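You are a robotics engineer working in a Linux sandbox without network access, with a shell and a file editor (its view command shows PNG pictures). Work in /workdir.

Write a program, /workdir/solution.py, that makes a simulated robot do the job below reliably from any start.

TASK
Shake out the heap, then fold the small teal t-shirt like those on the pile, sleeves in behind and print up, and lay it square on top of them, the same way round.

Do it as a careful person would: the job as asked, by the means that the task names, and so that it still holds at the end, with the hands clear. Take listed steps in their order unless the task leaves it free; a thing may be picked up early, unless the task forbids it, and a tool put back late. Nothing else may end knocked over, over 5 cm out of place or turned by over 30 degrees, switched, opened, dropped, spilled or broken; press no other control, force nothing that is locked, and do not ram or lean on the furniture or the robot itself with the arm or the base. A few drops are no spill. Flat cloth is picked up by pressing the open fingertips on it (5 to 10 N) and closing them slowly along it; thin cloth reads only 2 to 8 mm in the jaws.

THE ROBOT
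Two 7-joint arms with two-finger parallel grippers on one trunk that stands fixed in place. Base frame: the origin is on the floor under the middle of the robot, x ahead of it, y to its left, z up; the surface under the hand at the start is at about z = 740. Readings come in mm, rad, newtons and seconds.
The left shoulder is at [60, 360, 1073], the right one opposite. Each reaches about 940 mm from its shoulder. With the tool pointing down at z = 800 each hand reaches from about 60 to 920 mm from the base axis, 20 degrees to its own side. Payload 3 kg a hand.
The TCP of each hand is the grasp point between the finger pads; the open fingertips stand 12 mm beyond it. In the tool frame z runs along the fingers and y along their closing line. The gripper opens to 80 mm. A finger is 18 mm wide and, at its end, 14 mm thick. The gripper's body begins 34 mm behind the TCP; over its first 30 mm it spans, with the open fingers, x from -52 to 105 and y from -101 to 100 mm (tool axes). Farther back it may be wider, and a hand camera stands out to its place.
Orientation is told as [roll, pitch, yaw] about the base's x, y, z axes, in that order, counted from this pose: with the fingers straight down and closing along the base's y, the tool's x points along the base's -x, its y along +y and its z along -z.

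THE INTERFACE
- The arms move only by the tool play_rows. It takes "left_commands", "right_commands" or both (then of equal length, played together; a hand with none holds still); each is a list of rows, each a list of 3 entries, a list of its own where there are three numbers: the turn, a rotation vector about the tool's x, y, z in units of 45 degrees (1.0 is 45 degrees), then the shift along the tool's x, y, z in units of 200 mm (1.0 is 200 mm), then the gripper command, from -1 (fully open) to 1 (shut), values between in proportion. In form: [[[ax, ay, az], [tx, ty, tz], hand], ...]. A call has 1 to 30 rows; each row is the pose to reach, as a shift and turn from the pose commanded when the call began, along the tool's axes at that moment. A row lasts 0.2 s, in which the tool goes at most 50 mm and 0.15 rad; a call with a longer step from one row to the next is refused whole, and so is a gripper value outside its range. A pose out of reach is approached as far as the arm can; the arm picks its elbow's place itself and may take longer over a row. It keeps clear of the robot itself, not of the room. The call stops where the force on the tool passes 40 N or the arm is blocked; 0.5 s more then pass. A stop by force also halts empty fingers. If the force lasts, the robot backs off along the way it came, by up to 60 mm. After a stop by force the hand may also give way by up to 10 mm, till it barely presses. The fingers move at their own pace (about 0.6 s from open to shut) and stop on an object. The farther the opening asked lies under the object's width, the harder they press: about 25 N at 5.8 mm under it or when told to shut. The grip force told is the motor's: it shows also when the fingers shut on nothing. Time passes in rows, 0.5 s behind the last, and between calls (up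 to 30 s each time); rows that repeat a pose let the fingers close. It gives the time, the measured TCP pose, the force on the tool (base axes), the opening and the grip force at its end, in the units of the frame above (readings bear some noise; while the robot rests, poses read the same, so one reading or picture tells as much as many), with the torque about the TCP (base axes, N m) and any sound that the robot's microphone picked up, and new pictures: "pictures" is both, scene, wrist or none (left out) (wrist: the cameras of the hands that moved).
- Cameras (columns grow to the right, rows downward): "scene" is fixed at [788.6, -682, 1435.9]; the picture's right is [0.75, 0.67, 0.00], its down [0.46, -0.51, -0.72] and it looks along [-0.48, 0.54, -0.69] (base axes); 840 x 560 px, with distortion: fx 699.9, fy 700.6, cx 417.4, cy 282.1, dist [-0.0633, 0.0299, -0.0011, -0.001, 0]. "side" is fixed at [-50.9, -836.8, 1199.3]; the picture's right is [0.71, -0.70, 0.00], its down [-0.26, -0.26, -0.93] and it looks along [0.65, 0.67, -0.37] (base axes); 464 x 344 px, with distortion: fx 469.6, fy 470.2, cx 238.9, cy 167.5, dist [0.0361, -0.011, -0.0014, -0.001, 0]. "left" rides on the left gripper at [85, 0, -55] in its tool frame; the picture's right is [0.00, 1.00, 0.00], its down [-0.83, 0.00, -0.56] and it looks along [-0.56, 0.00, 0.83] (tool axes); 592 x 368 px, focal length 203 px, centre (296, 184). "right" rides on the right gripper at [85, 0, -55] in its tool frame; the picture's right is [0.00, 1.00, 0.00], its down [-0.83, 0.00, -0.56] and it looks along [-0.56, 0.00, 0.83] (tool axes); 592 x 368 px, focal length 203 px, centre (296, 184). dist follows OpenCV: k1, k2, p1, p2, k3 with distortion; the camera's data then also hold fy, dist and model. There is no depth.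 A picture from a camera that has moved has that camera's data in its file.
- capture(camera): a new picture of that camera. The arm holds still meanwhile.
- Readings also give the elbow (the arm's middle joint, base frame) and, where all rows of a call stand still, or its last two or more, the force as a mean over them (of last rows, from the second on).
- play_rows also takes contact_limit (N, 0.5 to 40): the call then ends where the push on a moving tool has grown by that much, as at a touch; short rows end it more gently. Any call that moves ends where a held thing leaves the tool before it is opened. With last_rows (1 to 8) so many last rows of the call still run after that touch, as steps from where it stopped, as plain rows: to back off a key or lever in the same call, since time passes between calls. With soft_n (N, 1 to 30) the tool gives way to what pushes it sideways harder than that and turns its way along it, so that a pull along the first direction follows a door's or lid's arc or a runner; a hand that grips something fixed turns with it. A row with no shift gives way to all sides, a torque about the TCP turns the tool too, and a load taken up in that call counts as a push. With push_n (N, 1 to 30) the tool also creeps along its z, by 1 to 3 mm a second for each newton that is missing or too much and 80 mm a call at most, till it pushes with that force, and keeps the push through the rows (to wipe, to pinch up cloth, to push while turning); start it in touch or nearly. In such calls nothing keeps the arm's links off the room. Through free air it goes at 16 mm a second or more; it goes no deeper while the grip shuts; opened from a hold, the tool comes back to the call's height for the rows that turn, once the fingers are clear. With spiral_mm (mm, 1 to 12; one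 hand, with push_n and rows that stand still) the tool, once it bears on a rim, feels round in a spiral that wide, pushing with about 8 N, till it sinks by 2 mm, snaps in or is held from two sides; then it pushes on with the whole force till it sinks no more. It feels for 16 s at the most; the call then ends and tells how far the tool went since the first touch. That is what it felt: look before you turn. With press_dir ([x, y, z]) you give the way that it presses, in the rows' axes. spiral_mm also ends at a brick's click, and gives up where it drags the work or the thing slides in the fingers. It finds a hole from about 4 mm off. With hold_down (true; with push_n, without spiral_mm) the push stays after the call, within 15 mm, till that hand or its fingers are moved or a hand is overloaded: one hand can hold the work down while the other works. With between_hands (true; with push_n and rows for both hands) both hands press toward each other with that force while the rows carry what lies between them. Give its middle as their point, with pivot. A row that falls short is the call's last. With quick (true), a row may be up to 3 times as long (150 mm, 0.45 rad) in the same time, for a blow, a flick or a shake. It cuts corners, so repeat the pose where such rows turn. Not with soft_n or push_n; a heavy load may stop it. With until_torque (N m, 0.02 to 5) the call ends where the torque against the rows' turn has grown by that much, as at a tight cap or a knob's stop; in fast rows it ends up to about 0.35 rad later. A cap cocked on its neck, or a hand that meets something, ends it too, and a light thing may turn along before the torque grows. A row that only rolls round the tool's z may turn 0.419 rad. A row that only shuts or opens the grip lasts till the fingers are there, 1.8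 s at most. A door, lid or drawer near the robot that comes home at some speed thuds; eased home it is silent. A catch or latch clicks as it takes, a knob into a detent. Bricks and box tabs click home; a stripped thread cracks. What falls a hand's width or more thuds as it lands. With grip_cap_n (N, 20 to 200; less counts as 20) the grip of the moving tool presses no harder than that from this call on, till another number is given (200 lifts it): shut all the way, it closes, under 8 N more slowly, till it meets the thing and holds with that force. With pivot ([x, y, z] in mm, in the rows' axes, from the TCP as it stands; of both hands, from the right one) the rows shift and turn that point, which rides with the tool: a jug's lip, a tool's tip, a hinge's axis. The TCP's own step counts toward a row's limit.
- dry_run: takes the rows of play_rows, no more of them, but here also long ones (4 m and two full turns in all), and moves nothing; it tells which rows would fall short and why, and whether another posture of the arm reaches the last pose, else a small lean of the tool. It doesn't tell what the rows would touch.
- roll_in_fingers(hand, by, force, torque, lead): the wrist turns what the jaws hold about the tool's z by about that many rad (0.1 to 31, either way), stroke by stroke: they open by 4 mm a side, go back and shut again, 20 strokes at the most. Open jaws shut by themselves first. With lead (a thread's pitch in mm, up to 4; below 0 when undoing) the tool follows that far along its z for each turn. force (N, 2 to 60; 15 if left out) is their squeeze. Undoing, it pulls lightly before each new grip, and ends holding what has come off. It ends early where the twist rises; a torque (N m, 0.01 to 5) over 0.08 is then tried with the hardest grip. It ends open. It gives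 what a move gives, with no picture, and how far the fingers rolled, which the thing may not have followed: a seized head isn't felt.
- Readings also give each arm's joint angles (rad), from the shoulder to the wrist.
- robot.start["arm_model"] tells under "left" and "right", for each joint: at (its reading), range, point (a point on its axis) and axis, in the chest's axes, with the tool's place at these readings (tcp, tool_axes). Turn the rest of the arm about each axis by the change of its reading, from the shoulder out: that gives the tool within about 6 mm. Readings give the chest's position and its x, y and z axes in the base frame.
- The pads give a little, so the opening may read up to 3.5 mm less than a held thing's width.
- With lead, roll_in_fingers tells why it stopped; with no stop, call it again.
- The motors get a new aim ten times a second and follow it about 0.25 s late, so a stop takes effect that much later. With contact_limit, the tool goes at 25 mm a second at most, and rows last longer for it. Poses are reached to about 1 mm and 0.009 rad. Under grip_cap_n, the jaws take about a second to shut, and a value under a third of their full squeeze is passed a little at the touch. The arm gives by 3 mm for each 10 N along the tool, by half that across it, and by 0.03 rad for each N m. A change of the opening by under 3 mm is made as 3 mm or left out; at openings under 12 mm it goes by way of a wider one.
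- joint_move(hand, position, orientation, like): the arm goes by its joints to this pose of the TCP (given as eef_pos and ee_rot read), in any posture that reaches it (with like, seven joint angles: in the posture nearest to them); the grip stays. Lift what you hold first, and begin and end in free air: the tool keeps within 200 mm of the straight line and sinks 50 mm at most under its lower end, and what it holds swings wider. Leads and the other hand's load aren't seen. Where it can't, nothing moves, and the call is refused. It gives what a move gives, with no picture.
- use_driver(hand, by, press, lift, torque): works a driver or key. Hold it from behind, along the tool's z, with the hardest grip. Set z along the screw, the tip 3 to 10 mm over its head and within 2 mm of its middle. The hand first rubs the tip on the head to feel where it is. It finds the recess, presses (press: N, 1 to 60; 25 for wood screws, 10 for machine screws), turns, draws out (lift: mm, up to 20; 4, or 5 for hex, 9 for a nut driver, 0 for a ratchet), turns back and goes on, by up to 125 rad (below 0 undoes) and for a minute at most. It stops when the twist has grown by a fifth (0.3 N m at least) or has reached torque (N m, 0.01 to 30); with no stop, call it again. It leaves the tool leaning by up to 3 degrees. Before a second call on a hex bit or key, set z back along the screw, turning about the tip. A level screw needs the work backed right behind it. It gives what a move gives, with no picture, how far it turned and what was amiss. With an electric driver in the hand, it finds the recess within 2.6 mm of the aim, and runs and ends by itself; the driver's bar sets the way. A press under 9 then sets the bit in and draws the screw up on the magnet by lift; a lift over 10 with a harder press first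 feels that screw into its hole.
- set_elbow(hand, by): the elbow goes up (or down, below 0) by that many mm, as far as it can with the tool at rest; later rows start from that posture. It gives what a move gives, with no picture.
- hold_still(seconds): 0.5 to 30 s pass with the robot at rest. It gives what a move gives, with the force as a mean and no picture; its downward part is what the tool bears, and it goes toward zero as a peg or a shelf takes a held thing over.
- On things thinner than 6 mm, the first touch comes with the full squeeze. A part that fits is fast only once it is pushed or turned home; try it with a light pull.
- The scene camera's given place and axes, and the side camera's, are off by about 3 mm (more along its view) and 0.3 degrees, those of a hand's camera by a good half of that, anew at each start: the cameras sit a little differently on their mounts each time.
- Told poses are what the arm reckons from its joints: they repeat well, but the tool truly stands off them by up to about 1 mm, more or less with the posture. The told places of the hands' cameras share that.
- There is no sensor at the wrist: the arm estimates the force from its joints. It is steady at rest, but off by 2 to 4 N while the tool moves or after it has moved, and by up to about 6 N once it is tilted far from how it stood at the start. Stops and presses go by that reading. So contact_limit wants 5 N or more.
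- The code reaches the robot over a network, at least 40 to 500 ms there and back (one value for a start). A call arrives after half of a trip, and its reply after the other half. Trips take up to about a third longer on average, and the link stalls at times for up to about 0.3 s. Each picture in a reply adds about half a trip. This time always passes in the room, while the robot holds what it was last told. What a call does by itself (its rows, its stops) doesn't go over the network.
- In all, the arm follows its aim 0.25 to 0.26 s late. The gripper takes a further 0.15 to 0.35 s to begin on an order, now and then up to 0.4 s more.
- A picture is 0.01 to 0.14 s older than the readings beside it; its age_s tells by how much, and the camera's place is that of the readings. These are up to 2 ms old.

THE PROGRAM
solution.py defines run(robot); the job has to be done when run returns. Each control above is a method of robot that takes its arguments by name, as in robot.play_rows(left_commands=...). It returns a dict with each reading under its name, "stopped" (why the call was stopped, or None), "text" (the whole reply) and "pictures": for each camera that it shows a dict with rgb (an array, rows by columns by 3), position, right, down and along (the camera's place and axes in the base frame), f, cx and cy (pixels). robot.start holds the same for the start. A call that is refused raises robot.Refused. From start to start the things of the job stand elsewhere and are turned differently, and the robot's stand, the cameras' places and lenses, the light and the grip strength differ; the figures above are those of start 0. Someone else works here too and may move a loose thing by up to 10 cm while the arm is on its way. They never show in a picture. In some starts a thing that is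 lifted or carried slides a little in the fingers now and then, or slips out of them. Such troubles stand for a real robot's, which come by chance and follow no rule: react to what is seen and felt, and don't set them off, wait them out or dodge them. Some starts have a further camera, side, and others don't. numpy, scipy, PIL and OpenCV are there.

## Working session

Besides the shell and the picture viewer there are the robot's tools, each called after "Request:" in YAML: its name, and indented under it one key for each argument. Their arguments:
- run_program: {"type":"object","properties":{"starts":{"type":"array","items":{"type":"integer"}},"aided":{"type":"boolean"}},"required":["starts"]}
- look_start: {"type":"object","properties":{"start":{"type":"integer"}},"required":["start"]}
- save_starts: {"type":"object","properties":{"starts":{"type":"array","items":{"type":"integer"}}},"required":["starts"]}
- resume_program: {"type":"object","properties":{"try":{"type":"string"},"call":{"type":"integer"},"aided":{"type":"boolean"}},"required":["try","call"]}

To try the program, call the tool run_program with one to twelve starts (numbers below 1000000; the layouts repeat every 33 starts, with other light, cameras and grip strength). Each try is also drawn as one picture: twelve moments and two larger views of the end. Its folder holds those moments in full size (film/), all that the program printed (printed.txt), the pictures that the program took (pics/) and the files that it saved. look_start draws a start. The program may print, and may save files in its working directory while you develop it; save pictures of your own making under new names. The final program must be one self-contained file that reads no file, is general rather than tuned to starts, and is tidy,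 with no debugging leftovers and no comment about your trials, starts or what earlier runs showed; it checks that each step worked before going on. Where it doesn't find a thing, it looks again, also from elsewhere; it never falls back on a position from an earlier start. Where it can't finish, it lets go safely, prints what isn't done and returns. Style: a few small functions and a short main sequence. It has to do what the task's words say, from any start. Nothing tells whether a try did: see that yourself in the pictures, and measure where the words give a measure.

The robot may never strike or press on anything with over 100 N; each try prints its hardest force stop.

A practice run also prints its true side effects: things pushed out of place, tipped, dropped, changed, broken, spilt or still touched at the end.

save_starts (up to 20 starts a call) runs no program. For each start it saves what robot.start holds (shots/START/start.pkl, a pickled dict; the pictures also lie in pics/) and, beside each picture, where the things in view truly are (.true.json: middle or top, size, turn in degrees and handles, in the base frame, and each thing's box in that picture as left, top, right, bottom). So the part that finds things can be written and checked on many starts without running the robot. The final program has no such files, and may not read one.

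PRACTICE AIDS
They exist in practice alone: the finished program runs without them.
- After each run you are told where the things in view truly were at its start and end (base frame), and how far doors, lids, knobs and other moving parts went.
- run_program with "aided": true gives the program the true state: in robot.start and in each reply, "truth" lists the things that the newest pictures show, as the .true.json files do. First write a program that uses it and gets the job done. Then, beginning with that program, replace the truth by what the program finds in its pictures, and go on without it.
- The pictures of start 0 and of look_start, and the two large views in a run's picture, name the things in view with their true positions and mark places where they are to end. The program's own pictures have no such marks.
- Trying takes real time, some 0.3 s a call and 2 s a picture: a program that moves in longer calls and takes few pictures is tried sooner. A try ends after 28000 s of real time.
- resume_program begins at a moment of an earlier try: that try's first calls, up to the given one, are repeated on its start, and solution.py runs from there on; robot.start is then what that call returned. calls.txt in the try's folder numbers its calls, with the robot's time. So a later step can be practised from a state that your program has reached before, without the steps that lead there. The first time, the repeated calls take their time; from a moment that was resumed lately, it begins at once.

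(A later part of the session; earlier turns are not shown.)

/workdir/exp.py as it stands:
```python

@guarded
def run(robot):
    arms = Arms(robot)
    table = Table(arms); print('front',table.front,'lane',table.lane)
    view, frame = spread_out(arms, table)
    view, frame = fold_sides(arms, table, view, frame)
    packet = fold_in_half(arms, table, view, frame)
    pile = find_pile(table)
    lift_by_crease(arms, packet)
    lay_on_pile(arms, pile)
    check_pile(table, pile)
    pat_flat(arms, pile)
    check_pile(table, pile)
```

Request:
run_program:
  starts: [0,2,6,14,16,32]
  aided: true

```text
start 0: the program ran to its end; ended at 68 s after 36 calls; force stops 0; side effects: none; picture: runs/039_start0/film.png
truly, at the start (base frame, mm): small teal t-shirt middle [437.0, -487.0, 774.0], its own corners (two of the hem, then the upper outer ends) [[535.0, -458.0, 743.0], [443.0, -452.0, 741.0], [370.0, -413.0, 744.0], [468.0, -584.0, 741.0]], the middle of its top edge [341.0, -525.0, 751.0], 23% lying open; folded teal t-shirt middle [430.0, -768.0, 774.0], turned -86.0 degrees; folded teal t-shirt middle [436.0, -762.0, 754.0], turned -89.0 degrees; shirt board middle [435.0, -764.0, 742.0], turned -88.0 degrees; wooden greeting tag middle [774.0, 65.0, 769.0], turned -90.0 degrees
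truly, at the end (base frame, mm): small teal t-shirt middle [569.0, -113.0, 748.0], its own corners (two of the hem, then the upper outer ends) [[384.0, -142.0, 749.0], [541.0, 50.0, 743.0], [627.0, 89.0, 749.0], [580.0, -338.0, 750.0]], the middle of its top edge [677.0, -132.0, 742.0], 67% lying open; wooden greeting tag middle [774.0, 65.0, 769.0], turned -90.0 degrees
  [3] t=3 top 856.0 open 0.23
front 229.0 lane -131.0
grip {'left': 3.4, 'right': 3.1}
span 431 [3.4, 3.1]
  [26] t=46 top 765.0 open 0.67
lay 0.97 0.0 [ 279. -141.]
edge 262 100 0.096
edge 254 92 0.085
grip {'left': 3.1, 'right': 2.3}
  [36] t=68 top 781.0 open 0.67
flat 0.6 0.0
FAIL Setback('the shirt does not lie flat') ['spread_out'] call 36

start 2: the program ran to its end; ended at 99 s after 52 calls; force stops 0; side effects: none; picture: runs/039_start2/film.png
truly, at the start (base frame, mm): small teal t-shirt middle [627.0, -49.0, 774.0], its own corners (two of the hem, then the upper outer ends) [[723.0, -16.0, 743.0], [631.0, -14.0, 741.0], [557.0, 23.0, 744.0], [661.0, -145.0, 741.0]], the middle of its top edge [532.0, -90.0, 751.0], 23% lying open; folded teal t-shirt middle [575.0, -331.0, 774.0], turned -109.0 degrees; folded teal t-shirt middle [579.0, -328.0, 754.0], turned -111.0 degrees; shirt board middle [581.0, -329.0, 742.0], turned -110.0 degrees
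truly, at the end (base frame, mm): small teal t-shirt middle [573.0, 73.0, 745.0], its own corners (two of the hem, then the upper outer ends) [[381.0, -50.0, 742.0], [378.0, 114.0, 761.0], [659.0, 75.0, 769.0], [661.0, -112.0, 750.0]], the middle of its top edge [736.0, 104.0, 742.0], 73% lying open; folded teal t-shirt middle [575.0, -331.0, 774.0], turned -109.0 degrees; folded teal t-shirt middle [579.0, -328.0, 754.0], turned -111.0 degrees; shirt board middle [581.0, -329.0, 742.0], turned -110.0 degrees
  [4] t=4 top 856.0 open 0.23
front 326.0 lane 91.0
grip {'left': 3.0, 'right': 3.0}
span 430 [3.0, 3.0]
  [28] t=50 top 761.0 open 0.72
lay 1.0 0.0 [348.  85.]
edge 280 87 0.074
edge 274 80 0.121
grip {'left': 3.0, 'right': 2.2}
  [38] t=72 top 766.0 open 0.95
flat 1.0 1.0
side left left [286. 216.] [ 17. 132.]
grip {'left': 2.6, 'right': 3.3}
  [50] t=95 top 772.0 open 0.73
   widths [75 80 82 84 84 85 83]
FAIL Refused('it found no way there; nothing moved') ['fold_sides', 'fold_side', 'travel', 'g', 'call', '_answer'] call 51

start 6: the program ran to its end; ended at 237 s after 108 calls; force stops 0; side effects: none; picture: runs/039_start6/film.png
truly, at the start (base frame, mm): small teal t-shirt middle [497.0, -69.0, 774.0], its own corners (two of the hem, then the upper outer ends) [[592.0, -32.0, 743.0], [500.0, -34.0, 741.0], [424.0, -1.0, 744.0], [536.0, -163.0, 741.0]], the middle of its top edge [405.0, -115.0, 751.0], 23% lying open; folded teal t-shirt middle [402.0, -331.0, 774.0], turned -76.0 degrees; folded teal t-shirt middle [406.0, -321.0, 754.0], turned -79.0 degrees; shirt board middle [406.0, -326.0, 742.0], turned -77.0 degrees; gift tray middle [872.0, 215.0, 755.0], turned -90.0 degrees; flowered tea towel middle [804.0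, -441.0, 760.0], its own corners [[924.0, -444.0, 741.0], [842.0, -388.0, 741.0], [688.0, -488.0, 741.0], [773.0, -387.0, 769.0]], 17% lying open; wooden greeting tag middle [774.0, 465.0, 769.0], turned -90.0 degrees; cream basket middle [882.0, -95.0, 785.0], turned -90.0 degrees; long-stemmed paper rose middle [957.0, 405.0, 799.0], turned -90.0 degrees; posy block middle [862.0, 465.0, 766.0], turned -90.0 degrees
truly, at the end (base frame, mm): small teal t-shirt middle [377.0, -324.0, 796.0], its own corners (two of the hem, then the upper outer ends) [[464.0, -264.0, 795.0], [493.0, -348.0, 797.0], [378.0, -283.0, 797.0], [387.0, -361.0, 797.0]], the middle of its top edge [472.0, -302.0, 794.0], 27% lying open; folded teal t-shirt middle [404.0, -332.0, 774.0], turned -76.0 degrees; folded teal t-shirt middle [407.0, -322.0, 754.0], turned -78.0 degrees; shirt board middle [407.0, -327.0, 742.0], turned -77.0 degrees; flowered tea towel middle [804.0, -441.0, 760.0], its own corners [[924.0, -444.0, 741.0], [842.0, -388.0, 741.0], [688.0, -488.0, 741.0], [773.0, -387.0, 769.0]], 17% lying open
  [3] t=4 top 856.0 open 0.23
front 228.0 lane 90.0
grip {'left': 2.5, 'right': 3.0}
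span 429 [2.5, 3.0]
  [26] t=53 top 778.0 open 0.72
lay 1.0 0.0 [243.  82.]
edge 278 91 0.073
edge 272 75 0.109
grip {'left': 2.8, 'right': 2.3}
  [36] t=76 top 762.0 open 0.96
flat 1.0 1.0
side left left [284. 210.] [ 19. 133.]
grip {'left': 4.1, 'right': 2.5}
  [48] t=104 top 768.0 open 0.75
   widths [84 85 85 84 84 83 81]
side right left [ 277. -212.] [  20. -137.]
grip {'left': 2.5, 'right': 2.3}
  [60] t=129 top 768.0 open 0.55
   widths [92 92 93 94 94 92 90]
strip 86 386
grip {'left': 2.5, 'right': 3.0}
  [73] t=163 top 772.0 open 0.29
packet 91 198 0.92
pile [ 399. -331.] -79 1726 [-56.   4.]
grip {'right': 8.5}
  [87] t=198 top 832.0 open 0.26
end [-113.  -90.] [96. 95.] 1494 [-61.  12.]
  [108] t=237 top 813.0 open 0.27
end [-114.  -83.] [ 93. 100.] 1646 [-64.  16.]

start 14: the program ran to its end; ended at 40 s after 23 calls; force stops 1, the hardest at 40 N; side effects: eid pile tipped; eid pile was pushed out of place; eid tee is still touched; picture: runs/039_start14/film.png
truly, at the start (base frame, mm): small teal t-shirt middle [566.0, -187.0, 774.0], its own corners (two of the hem, then the upper outer ends) [[664.0, -159.0, 743.0], [572.0, -152.0, 741.0], [500.0, -112.0, 744.0], [598.0, -283.0, 746.0]], the middle of its top edge [470.0, -224.0, 751.0], 23% lying open; folded teal t-shirt middle [543.0, -388.0, 775.0], turned -86.0 degrees; folded teal t-shirt middle [548.0, -381.0, 754.0], turned -88.0 degrees; shirt board middle [548.0, -384.0, 742.0], turned -87.0 degrees; gift tray middle [922.0, 115.0, 755.0], turned -90.0 degrees
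truly, at the end (base frame, mm): small teal t-shirt middle [492.0, 9.0, 750.0], its own corners (two of the hem, then the upper outer ends) [[348.0, -148.0, 742.0], [319.0, 127.0, 747.0], [554.0, 255.0, 756.0], [526.0, -201.0, 762.0]], the middle of its top edge [477.0, 28.0, 746.0], 65% lying open; folded teal t-shirt middle [566.0, -250.0, 784.0], turned -136.0 degrees; shirt board middle [548.0, -384.0, 742.0], turned -87.0 degrees; folded teal t-shirt middle [660.0, -361.0, 754.0], turned -80.0 degrees; wooden greeting tag middle [824.0, 365.0, 769.0], turned -90.0 degrees; cream basket middle [932.0, -195.0, 785.0], turned -90.0 degrees; posy block middle [912.0, 365.0, 766.0], turned -90.0 degrees; gift tray middle [922.0, 115.0, 755.0], turned -90.0 degrees; posy board middle [922.0, 365.0, 756.0], turned -90.0 degrees
  [4] t=4 top 856.0 open 0.23
front 275.0 lane 28.0
grip {'left': 3.3, 'right': 3.7}
span 426 [3.3, 3.7]
  [23] STOP stopped in row 15 (right hand): the force on the tool passed its limit at 40 N (the readings are from after th
FAIL Setback('stopped in row 15 (right hand): the force on the tool passed its limit at 40 N (the readings are from after the stop); the commanded pose is now the measured one') ['spread_out', 'shake_out', 'move'] call 23

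start 16: the program ran to its end; ended at 79 s after 36 calls; force stops 0; side effects: none; picture: runs/039_start16/film.png
truly, at the start (base frame, mm): small teal t-shirt middle [737.0, -220.0, 774.0], its own corners (two of the hem, then the upper outer ends) [[824.0, -166.0, 743.0], [733.0, -185.0, 741.0], [653.0, -166.0, 744.0], [793.0, -305.0, 741.0]], the middle of its top edge [655.0, -282.0, 751.0], 23% lying open; folded teal t-shirt middle [700.0, -492.0, 774.0], turned -66.0 degrees; folded teal t-shirt middle [701.0, -482.0, 754.0], turned -68.0 degrees
truly, at the end (base frame, mm): small teal t-shirt middle [741.0, -18.0, 746.0], its own corners (two of the hem, then the upper outer ends) [[584.0, -195.0, 742.0], [531.0, 84.0, 751.0], [807.0, 205.0, 750.0], [819.0, -204.0, 755.0]], the middle of its top edge [817.0, -1.0, 763.0], 84% lying open; folded teal t-shirt middle [700.0, -492.0, 774.0], turned -66.0 degrees; folded teal t-shirt middle [701.0, -482.0, 754.0], turned -68.0 degrees; shirt board middle [703.0, -487.0, 742.0], turned -67.0 degrees
  [3] t=3 top 856.0 open 0.23
front 473.0 lane 0.0
  [14] t=21 top 854.0 open 0.23
grip {'left': 1.6, 'right': 2.4}
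span 430 [1.6, 2.4]
  [26] t=55 top 766.0 open 0.71
lay 1.0 0.0 [483.  -8.]
edge 276 80 0.159
edge 274 81 0.148
grip {'left': 2.2, 'right': 3.0}
  [36] t=79 top 788.0 open 0.84
flat 1.0 0.23
FAIL Setback('the shirt does not lie flat') ['spread_out'] call 36

start 32: the program ran to its end; ended at 104 s after 50 calls; force stops 0; side effects: none; picture: runs/039_start32/film.png
truly, at the start (base frame, mm): small teal t-shirt middle [604.0, -57.0, 774.0], its own corners (two of the hem, then the upper outer ends) [[703.0, -34.0, 743.0], [611.0, -22.0, 741.0], [541.0, 21.0, 744.0], [629.0, -155.0, 741.0]], the middle of its top edge [506.0, -90.0, 751.0], 23% lying open; folded teal t-shirt middle [629.0, -376.0, 774.0], turned -125.0 degrees; folded teal t-shirt middle [630.0, -372.0, 754.0], turned -128.0 degrees; shirt board middle [636.0, -376.0, 742.0], turned -126.0 degrees; flowered tea towel middle [904.0, -441.0, 760.0], its own corners [[1024.0, -444.0, 741.0], [942.0, -388.0, 741.0], [788.0, -488.0, 741.0], [873.0, -387.0, 769.0]], 17% lying open
truly, at the end (base frame, mm): small teal t-shirt middle [568.0, 32.0, 746.0], its own corners (two of the hem, then the upper outer ends) [[378.0, -96.0, 742.0], [372.0, 72.0, 756.0], [662.0, 37.0, 772.0], [659.0, -153.0, 749.0]], the middle of its top edge [722.0, 65.0, 742.0], 73% lying open; folded teal t-shirt middle [629.0, -376.0, 774.0], turned -125.0 degrees; folded teal t-shirt middle [630.0, -372.0, 754.0], turned -128.0 degrees; shirt board middle [636.0, -376.0, 742.0], turned -126.0 degrees
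  [3] t=4 top 856.0 open 0.23
front 325.0 lane 57.0
grip {'left': 3.4, 'right': 2.8}
span 431 [3.4, 2.8]
  [26] t=51 top 763.0 open 0.71
lay 1.0 0.0 [346.  47.]
edge 279 87 0.076
edge 273 78 0.106
grip {'left': 2.2, 'right': 2.4}
  [36] t=74 top 767.0 open 0.95
flat 1.0 1.0
side left left [289. 214.] [ 14. 132.]
grip {'left': 2.9, 'right': 3.4}
  [48] t=100 top 772.0 open 0.73
   widths [80 84 88 88 87 85 85]
FAIL Refused('it found no way there; nothing moved') ['fold_sides', 'fold_side', 'travel', 'g', 'call', '_answer'] call 49
```

```bash
cd /workdir && wc -l src/*.py exp.py && cat src/a_base.py
```

```text
  269 src/a_base.py
  314 src/b_spread.py
   86 src/c_fold.py
   59 src/c_lay.py
   39 src/dbg.py
   14 exp.py
  781 total
"""Shake out a t-shirt, fold it and lay it on the pile. Lengths are in mm, angles in rad."""
from collections import namedtuple

import cv2
import numpy as np
from scipy.ndimage import gaussian_filter1d
from scipy.spatial import cKDTree
from scipy.spatial.transform import Rotation

HANDS = ("left", "right")
SIDE = {"left": 1, "right": -1}
OTHER = {"left": "right", "right": "left"}
SHOULDER = {"left": np.array([60.0, 360.0]), "right": np.array([60.0, -360.0])}
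SHOULDER_Z = 1073.0
TABLE = 740.0
PILE_TOP = TABLE + 45
OPEN = 80.0
FINGERS_DOWN = np.diag([-1.0, 1.0, -1.0])

MAP_ORIGIN = np.array([100.0, -1150.0])
MAP_SIZE = (1050, 1750)
FINGER_IN_VIEW = np.array([[166, 232], [226, 232], [226, 300], [185, 368], [50, 368]])

# Half the flat shirt as (up from the hem, out from the middle).
HEM_CORNER, ARMPIT, CUFF, SLEEVE_TIP, SHOULDER_SEAM, COLLAR_TIP, NAPE = HALF_SHIRT = np.array(
    [[0, 144], [232, 147], [222, 183], [287, 230], [348, 118], [382, 49], [360, 0]], float)
# Half a folded shirt as (up from its centre, out from the middle).
HALF_FOLDED = np.array([[-95, 78], [-85, 87], [68, 87], [96, 48], [86, 0]], float)
FOLD_LINE = 88.0

Aim = namedtuple("Aim", "at axes gap", defaults=(None, None, None))
View = namedtuple("View", "outline picture")


class Setback(Exception):
    """A step did not come out as it should."""


# ---------------------------------------------------------------- geometry

def unit(angle):
    return np.array([np.cos(angle), np.sin(angle)])


def heading(vector):
    return np.arctan2(vector[1], vector[0])


def wrapped(angle):
    return (angle + np.pi) % (2 * np.pi) - np.pi


def at_height(xy, z):
    return np.array([xy[0], xy[1], z], float)


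def tool_axes(roll=0.0, pitch=0.0, yaw=0.0):
    return Rotation.from_euler("xyz", [roll, pitch, yaw]).as_matrix() @ FINGERS_DOWN


def tool_angles(axes):
    return Rotation.from_matrix(axes @ FINGERS_DOWN).as_euler("xyz")


def turn_between(axes, other):
    return Rotation.from_matrix(axes.T @ other).as_rotvec()


def partway(axes, other, share):
    return axes @ Rotation.from_rotvec(turn_between(axes, other) * share).as_matrix()


def within_reach(hand, at, axes):
    """The axes, leaned no more than it takes for the wrist to be neither too near nor too far."""
    out = at - at_height(SHOULDER[hand], SHOULDER_Z)
    hinge = np.array([out[1], -out[0], 0]) / np.linalg.norm(out[:2])
    options = []
    for lean in np.linspace(-0.6, 0.6, 61):
        leaned = Rotation.from_rotvec(hinge * lean).as_matrix() @ axes
        flange = out - 207 * leaned[:, 2]
        along = flange @ leaned[:, 2]
        wrist = np.hypot(along, np.linalg.norm(flange - along * leaned[:, 2]) - 88)
        options.append((max(wrist - 702, 212 - wrist, 0) + abs(lean), lean, leaned))
    return min(options)[2]


def reach_to(hand, xy):
    return np.linalg.norm(xy[:2] - SHOULDER[hand])


def tip_drop(axes, gap):
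    """How far the lowest fingertip lies under the TCP."""
    return np.abs(axes[2]) @ [7, gap / 2 + 7, 12]


# ---------------------------------------------------------------- the arms

class Arms:
    """Both arms, driven by aims in the base frame."""

    def __init__(self, robot):
        self.robot, self.reply, self.aim = robot, robot.start, {}
        for hand in HANDS:
            gap = self.grip(hand)
            self.adopt(hand, min(gap, OPEN) if gap > 15 else 0.0)

    def adopt(self, hand, gap):
        """Take the measured pose as the one that the next rows start from."""
        self.aim[hand] = Aim(np.array(self.reply[hand + "_eef_pos"], float),
                             tool_axes(*self.reply[hand + "_ee_rot"]), gap)

    def grip(self, hand):
        return self.reply[hand + "_gripper_width"]

    def rows(self, stages, step):
        """Cut the way through the stages into rows, each a dict of aims."""
        now = {hand: self.aim[hand] for hand in HANDS if any(hand in stage for stage in stages)}
        rows = []
        for stage in stages:
            goal = {hand: Aim(*(old if new is None else new for old, new in zip(aim, stage.get(hand, Aim()))))
                    for hand, aim in now.items()}
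            for hand in stage:
                goal[hand] = goal[hand]._replace(axes=within_reach(hand, goal[hand].at, goal[hand].axes))
            count = int(np.ceil(max(max(np.linalg.norm(goal[hand].at - aim.at) / step,
                                        np.linalg.norm(turn_between(aim.axes, goal[hand].axes)) / 0.14, 1)
                                    for hand, aim in now.items())))
            rows += [{hand: Aim(aim.at + (goal[hand].at - aim.at) * share,
                                partway(aim.axes, goal[hand].axes, share), goal[hand].gap)
                      for hand, aim in now.items()} for share in np.arange(1, count + 1) / count]
            now = goal
        return rows

    def command(self, hand, aim):
        start = self.aim[hand]
        return [(turn_between(start.axes, aim.axes) / (np.pi / 4)).tolist(),
                (start.axes.T @ (aim.at - start.at) / 200).tolist(), float(1 - aim.gap / 40)]

    def move(self, *stages, step=45.0, **options):
        """Go through the stages, each a dict from hand to Aim; an empty one waits for a row."""
        rows = self.rows(stages, step)
        feeling = "push_n" in options or "contact_limit" in options
        for first in range(0, len(rows), 30):
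            part = rows[first:first + 30]
            commands = {hand + "_commands": [self.command(hand, row[hand]) for row in part] for hand in part[0]}
            self.reply = self.robot.play_rows(**commands, **options)
            stopped = self.reply["stopped"]
            miss = max(np.linalg.norm(aim.at - self.reply[hand + "_eef_pos"]) for hand, aim in part[-1].items())
            self.aim.update(part[-1])
            if stopped or feeling or miss > 12:
                for hand, aim in part[-1].items():
                    self.adopt(hand, aim.gap)
            if miss > 12 and not feeling:
                raise Setback(stopped or "a hand did not get where it should")
            if stopped:
                return

    def travel(self, hand, at, axes):
        """Move through free air, arriving with the elbow up."""
        if self.aim[hand].at[2] < TABLE + 95:
            self.move({hand: Aim(at_height(self.aim[hand].at, TABLE + 120))})
        out = at[:2] - SHOULDER[hand]
        bend, angles = (np.linalg.norm(out) - 480) / 330, tool_angles(within_reach(hand, at, axes))
        twist = wrapped(SIDE[hand] * (angles[2] - heading(out)) + np.pi / 4) - np.pi / 4
        like = [-SIDE[hand] * heading(out), bend, 0, 2.3 - bend, 0, 1, twist]
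        self.reply = self.robot.joint_move(hand=hand, position=[float(v) for v in at],
                                           orientation=angles.tolist(), like=[float(v) for v in like])
        self.adopt(hand, self.aim[hand].gap)
        if self.reply["stopped"]:
            raise Setback(self.reply["stopped"])

    def park(self, hand):
        spot = np.array([380.0, SIDE[hand] * 390.0, 1030.0])
        if np.linalg.norm(self.aim[hand].at - spot) > 20:
            self.travel(hand, spot, tool_axes())

    def picture(self, hand):
        if self.aim[hand].gap < OPEN:
            self.move({hand: Aim(gap=OPEN)})
        return self.robot.capture(camera=hand)["pictures"][hand]

    def look_down(self, hand, xy, z=1090.0):
        """A picture with the spot xy under the camera, or as nearly so as the arm reaches."""
        out = np.asarray(xy) + [60, 0] - SHOULDER[hand]
        short = out * max(0, 1 - 690 / np.linalg.norm(out))
        self.travel(hand, at_height(SHOULDER[hand] + out - short, z), tool_axes(pitch=0.35 - np.arctan(short[0] / 380)))
        return self.picture(hand)


# ---------------------------------------------------------------- seeing

def from_above(picture, image, z):
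    """An image of the camera drawn onto the level plane at z: x by columns, y by rows, 1 mm a pixel."""
    lens = np.array([[picture["f"], 0, picture["cx"]], [0, picture["f"], picture["cy"]], [0, 0, 1]])
    axes = np.array([picture["right"], picture["down"], picture["along"]])
    plane = np.column_stack([[1, 0, 0], [0, 1, 0], at_height(MAP_ORIGIN, z) - picture["position"]])
    return cv2.warpPerspective(image, lens @ axes @ plane, MAP_SIZE, flags=cv2.INTER_LINEAR | cv2.WARP_INVERSE_MAP)


def colour_lead(picture, strong, weak):
    """By what share one colour channel leads another, pixel by pixel."""
    rgb = cv2.GaussianBlur(picture["rgb"].astype(np.float32), (0, 0), 0.7)
    return (rgb[..., strong] - rgb[..., weak]) / (rgb[..., strong] + rgb[..., weak] + 20)


def clear_view(picture):
    """The part of a hand's picture that its open fingers leave free."""
    free = np.zeros(picture["rgb"].shape[:2], np.uint8)
    free[2:345, 2:-2] = 1
    mirrored = FINGER_IN_VIEW * [-1, 1] + [free.shape[1], 0]
    return cv2.fillPoly(free, [FINGER_IN_VIEW, mirrored], 0)


def contours(mask, least_area=3000):
    found, _ = cv2.findContours(mask.astype(np.uint8), cv2.RETR_EXTERNAL, cv2.CHAIN_APPROX_NONE)
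    return [contour for contour in found if cv2.contourArea(contour) > least_area]


def cloth_map(pictures, z=TABLE + 4):
    """Where teal things are at height z, less whatever any of the pictures shows to be bare."""
    cloth, bare = np.zeros(MAP_SIZE[::-1], bool), np.zeros(MAP_SIZE[::-1], bool)
    for picture in pictures:
        seen = from_above(picture, clear_view(picture), z) > 0
        lead = from_above(picture, colour_lead(picture, 1, 0), z) * seen
        teal = cv2.morphologyEx((lead > 0.07).astype(np.uint8), cv2.MORPH_CLOSE, disc(4))
        solid = [contour for contour in contours(teal, 300) if cloth_colour(lead, contour)]
        teal = cv2.drawContours(np.zeros_like(teal), solid, -1, 1, cv2.FILLED) > 0
        cloth |= teal
        bare |= seen & ~teal
    return cv2.morphologyEx((cloth & ~bare).astype(np.uint8), cv2.MORPH_OPEN, disc(1))


def disc(radius):
    return cv2.getStructuringElement(cv2.MORPH_ELLIPSE, (2 * radius + 1, 2 * radius + 1))


def outlines(mask):
    return [contour[:, 0] + MAP_ORIGIN for contour in contours(mask)]


def filled(outline):
    return cv2.fillPoly(np.zeros(MAP_SIZE[::-1], np.uint8), [np.int32(outline - MAP_ORIGIN)], 1)


def cloth_colour(lead, contour):
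    x, y, width, height = cv2.boundingRect(contour)
    return np.mean(lead[y:y + height, x:x + width] > 0.15) > 0.1


def table_front(picture):
    """The x of the table's near edge: where the picture turns most sharply to the yellow of wood."""
    x, y = np.int32(picture["position"][:2] - MAP_ORIGIN)
    first = max(x - 190, 0)
    yellow = from_above(picture, colour_lead(picture, 1, 2), TABLE)[y - 100:y + 100, first:x + 400]
    rise = np.convolve(np.percentile(yellow, 60, axis=0), [1] * 12 + [-1] * 12, "valid")
    return MAP_ORIGIN[0] + first + 12 + np.argmax(rise)


def middle_of(outline):
    moments = cv2.moments(outline.astype(np.float32))
    return np.array([moments["m10"], moments["m01"]]) / moments["m00"]


def area_of(outline):
    return cv2.contourArea(outline.astype(np.float32))


def squareness(outline):
    """The share that an outline fills of the smallest rectangle round it."""
    return area_of(outline) / np.prod(cv2.minAreaRect(outline.astype(np.float32))[1])
```

```bash
cd /workdir && cat src/b_spread.py
```

```text
def print_in(view, z):
    """The spots of the yellow print that show inside an outline."""
    yellow = from_above(view.picture, colour_lead(view.picture, 0, 2), z) > 0.1
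    return np.argwhere(yellow & (cv2.erode(filled(view.outline), disc(4)) > 0))[:, ::-1] + MAP_ORIGIN


# ---------------------------------------------------------------- the shirt's shape

class Frame:
    """A place on the table with an up direction (towards the collar) and a left one."""

    def __init__(self, origin, angle):
        self.origin, self.angle = np.asarray(origin, float), angle
        self.up, self.left = unit(angle), unit(angle + np.pi / 2)

    def place(self, points):
        return self.origin + np.asarray(points) @ [self.up, self.left]

    def local(self, points):
        return (np.asarray(points) - self.origin) @ np.transpose([self.up, self.left])


def edge_of(half):
    """Points about 5 mm apart all round a shape of which the left half is given."""
    corners = np.vstack([half, half[-2::-1] * [1, -1], half[:1]])
    return np.vstack([np.linspace(a, b, int(np.linalg.norm(b - a) / 5), endpoint=False)
                      for a, b in zip(corners, corners[1:])])


def settle(model, outline, frame):
    """Shift and turn the frame till the model's points lie on the outline; gives it and their distances."""
    tree = cKDTree(outline)
    for scale in np.geomspace(20, 4, 24):
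        distance, index = tree.query(frame.place(model))
        weight = 1 / (1 + (distance / scale) ** 2) ** 2
        own, seen = (np.average(points, 0, weight) for points in (model, outline[index]))
        spread = ((model - own) * weight[:, None]).T @ (outline[index] - seen)
        angle = np.arctan2(spread[0, 1] - spread[1, 0], spread[0, 0] + spread[1, 1])
        frame = Frame(seen - Frame([0, 0], angle).place(own), angle)
    return frame, tree.query(frame.place(model))[0]


def fit_shirt(outline):
    """The frame at the middle of the hem that fits best, and the shares of the body's and the top's edge that do."""
    edge, fits = edge_of(HALF_SHIRT), []
    for angle in (-0.4, 0, 0.4):
        frame = Frame(middle_of(outline), angle)
        hem = np.percentile(frame.local(outline)[:, 0], 8)
        fits.append(settle(edge, outline, Frame(frame.place([hem, 0]), angle)))
    frame, distance = max(fits, key=lambda fit: np.sum(fit[1] < 7))
    body, top = edge[:, 0] < 200, edge[:, 0] > 310
    return frame, np.mean(distance[body] < 12), np.mean(distance[top] < 18)


def fit_strip(outline, frame):
    """The frame at the near end of a strip, midway between its long edges; its half width and its length."""
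    own = frame.local(outline)
    ups = np.linspace(own[:, 0].min() + 25, own[:, 0].max() - 45, 12)
    sides = np.array([np.percentile(own[np.abs(own[:, 0] - up) < 5, 1], [0, 100]) for up in ups])
    slope, offset = np.polyfit(ups, sides.mean(1), 1)
    frame = Frame(frame.place([0, offset]), frame.angle + np.arctan(slope))
    own = frame.local(cv2.convexHull(outline.astype(np.float32))[:, 0])
    near = np.mean([own[np.argmin(own @ [1, slant]), 0] for slant in (-0.25, 0.25)])
    return Frame(frame.place([near, 0]), frame.angle), np.median(np.ptp(sides, axis=1)) / 2, own[:, 0].max() - near


def corner_of(outline, frame, near, way, radius=80):
    """The point of the outline that sticks out farthest that way, of those near a point of the frame."""
    own = frame.local(outline)
    own = own[np.linalg.norm(own - near, axis=1) < radius]
    if not len(own):
        raise Setback("a corner of the shirt is not where it should be")
    return own[np.argmax(own @ way)]


def far_ends(outline):
    """Spots just inside the two tips of an outline that lie farthest apart from left to right."""
    hull = cv2.convexHull(outline.astype(np.float32))[:, 0]
    between = hull[:, None] - hull[None]
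    score = np.linalg.norm(between, axis=2) + 0.15 * between[..., 1]
    inside = np.argwhere(filled(outline))[:, ::-1] + MAP_ORIGIN
    tips = hull[list(np.unravel_index(np.argmax(score), score.shape))]
    return {hand: inside[np.linalg.norm(inside - tip, axis=1) < 34].mean(0) for hand, tip in zip(HANDS, tips)}


# ---------------------------------------------------------------- finding things

class Table:
    """What is known of the table: its near edge, the pile, and where the shirt was last seen."""

    def __init__(self, arms):
        self.arms = arms
        arms.park("right")
        self.front = table_front(arms.look_down("left", [370, 130]))
        self.hem = self.front + np.interp(self.front, [350, 520], [35, 15])
        arms.park("left")
        spot, pictures = np.array([self.front + 200, -380.0]), []
        for shift in ([0, 0], [0, 130], [-110, 0], [110, 0], [0, 260]):
            pictures.append(arms.look_down("right", spot + shift))
            cores = outlines(cv2.morphologyEx(cloth_map(pictures[-2:], TABLE + 30), cv2.MORPH_OPEN, disc(35)))
            if len(pictures) > 1 and len(cores) == 2:
                heap, self.pile = sorted(cores, key=lambda core: area_of(core) * squareness(core))
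                self.shirt_at = middle_of(heap)
                self.lane = min(max(0.0, self.pile[:, 1].max() + 325), self.pile[:, 1].max() + 540)
                return
            if cores:
                spot = np.mean([middle_of(core) for core in cores], 0)
        raise Setback("the heap and the pile were not found")

    def shirt_in(self, pictures):
        """The outline of the loose shirt, or None."""
        pile = cv2.dilate(filled(cv2.boxPoints(cv2.minAreaRect(self.pile.astype(np.float32)))), disc(25))
        found = outlines(cv2.morphologyEx(cloth_map(pictures) & (1 - pile), cv2.MORPH_OPEN, disc(2)))
        found = [outline for outline in found if area_of(outline) > 12000]
        if not found:
            return None
        outline = min(found, key=lambda outline: np.linalg.norm(middle_of(outline) - self.shirt_at))
        self.shirt_at = middle_of(outline)
        return outline

    def look_at_shirt(self, hand="left"):
        for hand in (hand, OTHER[hand], hand):
            self.arms.park(OTHER[hand])
            spot = self.shirt_at.copy()
            picture = self.arms.look_down(hand, spot)
            outline = self.shirt_in([picture])
            if outline is not None and np.linalg.norm(self.shirt_at - spot) < 110:
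                return View(outline, picture)
        raise Setback("the shirt was not found")

    def look_at_pile(self, z):
        """The pile from straight above, its outline taken at the height z."""
        self.arms.park("left")
        spot = middle_of(self.pile)
        for _ in range(3):
            picture = self.arms.look_down("right", spot, 1020)
            found = [outline for outline in outlines(cloth_map([picture], z)) if area_of(outline) > 20000]
            if not found:
                spot = spot + [-60, 60]
                continue
            outline = min(found, key=lambda outline: np.linalg.norm(middle_of(outline) - spot))
            if np.linalg.norm(middle_of(outline) - spot) < 45:
                return View(outline, picture)
            spot = middle_of(outline)
        raise Setback("the pile was not found")


# ---------------------------------------------------------------- taking hold and letting go

def abreast(hand, across=np.pi / 2, lean=0.0, tip=0.0):
    """Axes for two hands side by side along the heading across: cameras and lean outward, fingers tipped ahead."""
    return tool_axes(roll=SIDE[hand] * tip, pitch=-lean, yaw=across - np.pi * (hand == "left"))


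def come_down(arms, holds):
    """Lower open fingers; the height in each hand's Aim is that of its lowest fingertip."""
    lowest = {}
    for hand, (at, axes, gap) in holds.items():
        axes = within_reach(hand, at + [0, 0, 12], axes)
        lowest[hand] = Aim(at + [0, 0, tip_drop(axes, gap)], axes, gap)
    arms.move(*({hand: aim._replace(at=aim.at + [0, 0, height]) for hand, aim in lowest.items()}
                for height in (45, 18, 7, 3, 0, 0)))


def take_hold(arms, holds, press=None, thickest=12.0):
    """Pinch the cloth, pressing on it if asked; a hand that gets none, or too much, tries again."""
    for _ in range(3):
        come_down(arms, holds)
        close = {hand: Aim(gap=0.0) for hand in holds}
        if press:
            arms.move({hand: Aim() for hand in holds}, {}, {}, close, {}, push_n=press)
        else:
            arms.move(close, {})
        print("grip", {hand: arms.grip(hand) for hand in holds})
        holds = {hand: aim._replace(at=aim.at + [0, 0, 1.5], gap=aim.gap - 6) if holding(arms, hand) else
                 aim._replace(at=aim.at - [0, 0, 2], gap=aim.gap + 6)
                 for hand, aim in holds.items() if not holding(arms, hand) or arms.grip(hand) > thickest}
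        if not holds:
            return
        arms.move({hand: Aim(gap=aim.gap) for hand, aim in holds.items()}, {}, rise(arms, holds, 45))
    raise Setback("the fingers do not get a good hold of the cloth")


def holding(arms, hand):
    return arms.aim[hand].gap == 0 and arms.grip(hand) > 0.7


def check_hold(arms, hands):
    for hand in hands:
        if not holding(arms, hand):
            raise Setback(f"the cloth slipped out of the {hand} hand")


def rise(arms, hands, height):
    return {hand: Aim(arms.aim[hand].at + [0, 0, height]) for hand in hands}


def swing_over(arms, goals, arch):
    """Carry what the hands hold to their goals in an arch whose height is that share of its length."""
    starts = dict(arms.aim)
    ways = {hand: goal.at - starts[hand].at for hand, goal in goals.items()}
    count = int(max(map(np.linalg.norm, ways.values())) / 40) + 4
    stages = [{hand: Aim(starts[hand].at + ways[hand] * (1 - np.cos(angle)) / 2
                         + [0, 0, arch * np.linalg.norm(ways[hand]) * np.sin(angle)],
                         partway(starts[hand].axes, goal.axes, angle / np.pi))
               for hand, goal in goals.items()} for angle in np.linspace(0, np.pi, count + 1)[1:]]
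    arms.move(*stages, {})
    check_hold(arms, goals)


def let_go(arms, hands, onward, height=85):
    """Open the fingers while they go on the way they came, so that neither pushes the cloth back."""
    arms.move(*({hand: Aim(arms.aim[hand].at + at_height(onward * distance, up), gap=26.0) for hand in hands}
                for distance, up in ((4, 0), (12, 2), (16, 12), (16, height))))


# ---------------------------------------------------------------- shaking out

def holds_at_ends(arms, table):
    """Bring the hands over the two far ends of the heap, making sure that it still lies there."""
    for _ in range(4):
        for hand in ("right", "left"):
            spot = table.shirt_at + [-20, SIDE[hand] * 190]
            arms.travel(hand, at_height(spot, 930), abreast(hand, lean=0.15))
        pictures = [arms.picture(hand) for hand in HANDS]
        outline = table.shirt_in(pictures)
        if outline is None:
            table.look_at_shirt("right")
            continue
        holds = {hand: Aim(at_height(end, TABLE + 6), abreast(hand, lean=0.1 + SIDE[hand] * 0.18), 28.0)
                 for hand, end in far_ends(outline).items()}
        arms.move({hand: Aim(at_height(aim.at, 850), aim.axes) for hand, aim in holds.items()}, {})
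        again = table.shirt_in(pictures + [arms.picture(hand) for hand in HANDS])
        show(pictures[0], "heap", [outline], [aim.at for aim in holds.values()], r=150)
        if again is not None and area_of(again) > 0.88 * area_of(outline):
            return holds
        arms.move(rise(arms, HANDS, 90))
    raise Setback("the heap does not lie still")


def pair(x, y, z, span):
    """A stage with the hands side by side, span apart."""
    return {hand: Aim(np.array([x, y + SIDE[hand] * span / 2, z]), abreast(hand)) for hand in HANDS}


def span_of(arms):
    return np.linalg.norm(arms.aim["left"].at - arms.aim["right"].at)


def shake_out(arms, table):
    """Lift the shirt by two ends, pull it taut, shake it and lay it out away from the robot."""
    take_hold(arms, holds_at_ends(arms, table), press=6, thickest=5.0)
    x, y = max(table.hem, 340), table.lane
    # It is first drawn clear of the pile, which a sleeve may lie against.
    arms.move(*({hand: Aim(arms.aim[hand].at + [0, 85 + SIDE[hand] * wider, up]) for hand in HANDS}
                for wider, up in ((5, 10), (20, 160))), pair(x, y, 1110, max(span_of(arms), 270)), {})
    check_hold(arms, HANDS)
    arms.move(pair(x, y, 1110, 430), contact_limit=7)
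    check_hold(arms, HANDS)
    span = span_of(arms) - 20 * bool(arms.reply["stopped"])
    print("span", round(span), [arms.grip(h) for h in HANDS])
    arms.move(*(pair(x, y, z, span) for z in (1110, 1190, 1090, 1190, 1090, 1110)), step=140, quick=True)
    check_hold(arms, HANDS)
    arms.move(pair(table.hem - 15, y, TABLE + 297, span), {}, pair(table.hem + 245, y, TABLE + 26, span), {}, step=40)
    let_go(arms, HANDS, unit(0))
    table.shirt_at = np.array([table.hem + 130, y])


def shoulder_edge(view, frame, out):
    """Where the edge of a shoulder that lies turned down on the back shows as a dark line, and how far down."""
    own = frame.local(view.outline)
    crease = own[np.abs(own[:, 1] - out) < 15, 0].max()
    ups, aside = np.arange(crease - 130, crease - 40), np.arange(-20, 15)
    points = frame.place(np.stack(np.broadcast_arrays(ups[:, None] + 0.55 * aside, out + np.sign(out) * aside), -1))
    green = from_above(view.picture, view.picture["rgb"][..., 1].astype(np.float32), TABLE + 8)
    shade = np.log(1 + cv2.remap(green, np.float32(points - MAP_ORIGIN), None, cv2.INTER_LINEAR).mean(1))
    likely = np.exp(-((ups - (2 * crease - 353)) / 22) ** 2)
    dip = (gaussian_filter1d(shade, 9) - gaussian_filter1d(shade, 2) + 0.02) * likely
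    print("edge", round(crease), round(crease - ups[np.argmax(dip)]), np.round(dip.max(), 3))
    return frame.place([ups[np.argmax(dip)], out]), crease - ups[np.argmax(dip)]


def turn_up_shoulders(arms, table, view, frame):
    """Take the shoulders, which lie turned down on the back, and swing them over to where they belong."""
    holds, goals = {}, {}
    edges = {hand: shoulder_edge(view, frame, SIDE[hand] * 97) for hand in HANDS}
    reach = max(spot[0] + 2 * depth for spot, depth in edges.values())
    short = max(0.0, reach - SHOULDER["left"][0] - np.sqrt(850 ** 2 - (263 + abs(table.lane)) ** 2))
    for hand, (spot, _) in edges.items():
        holds[hand] = Aim(at_height(spot + frame.up * 3, TABLE + 6), abreast(hand, frame.angle + np.pi / 2, lean=0.05), 44.0)
        goals[hand] = Aim(np.array([reach - short, table.lane + SIDE[hand] * 97, TABLE + 25 + min(short, 25)]), abreast(hand))
        arms.travel(hand, at_height(spot, 880), holds[hand].axes)
    take_hold(arms, holds, thickest=3.1)
    swing_over(arms, goals, 0.29)
    let_go(arms, HANDS, unit(0))
    table.shirt_at = np.array([reach - 150, table.lane])


def spread_out(arms, table):
    """Get the shirt to lie flat on its front with the collar away from the robot."""
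    shake_out(arms, table)
    view = table.look_at_shirt()
    frame, body, top = fit_shirt(view.outline)
    show(view.picture, "lay", [view.outline, frame.place(edge_of(HALF_SHIRT))]); print("lay", round(body, 2), round(top, 2), frame.origin.round())
    if body > 0.75 and top < 0.7:
        turn_up_shoulders(arms, table, view, frame)
        view = table.look_at_shirt()
        frame, body, top = fit_shirt(view.outline)
        show(view.picture, "flat", [view.outline, frame.place(edge_of(HALF_SHIRT))]); print("flat", round(body, 2), round(top, 2))
    if body < 0.75 or top < 0.7:
        raise Setback("the shirt does not lie flat")
    return view, frame
```

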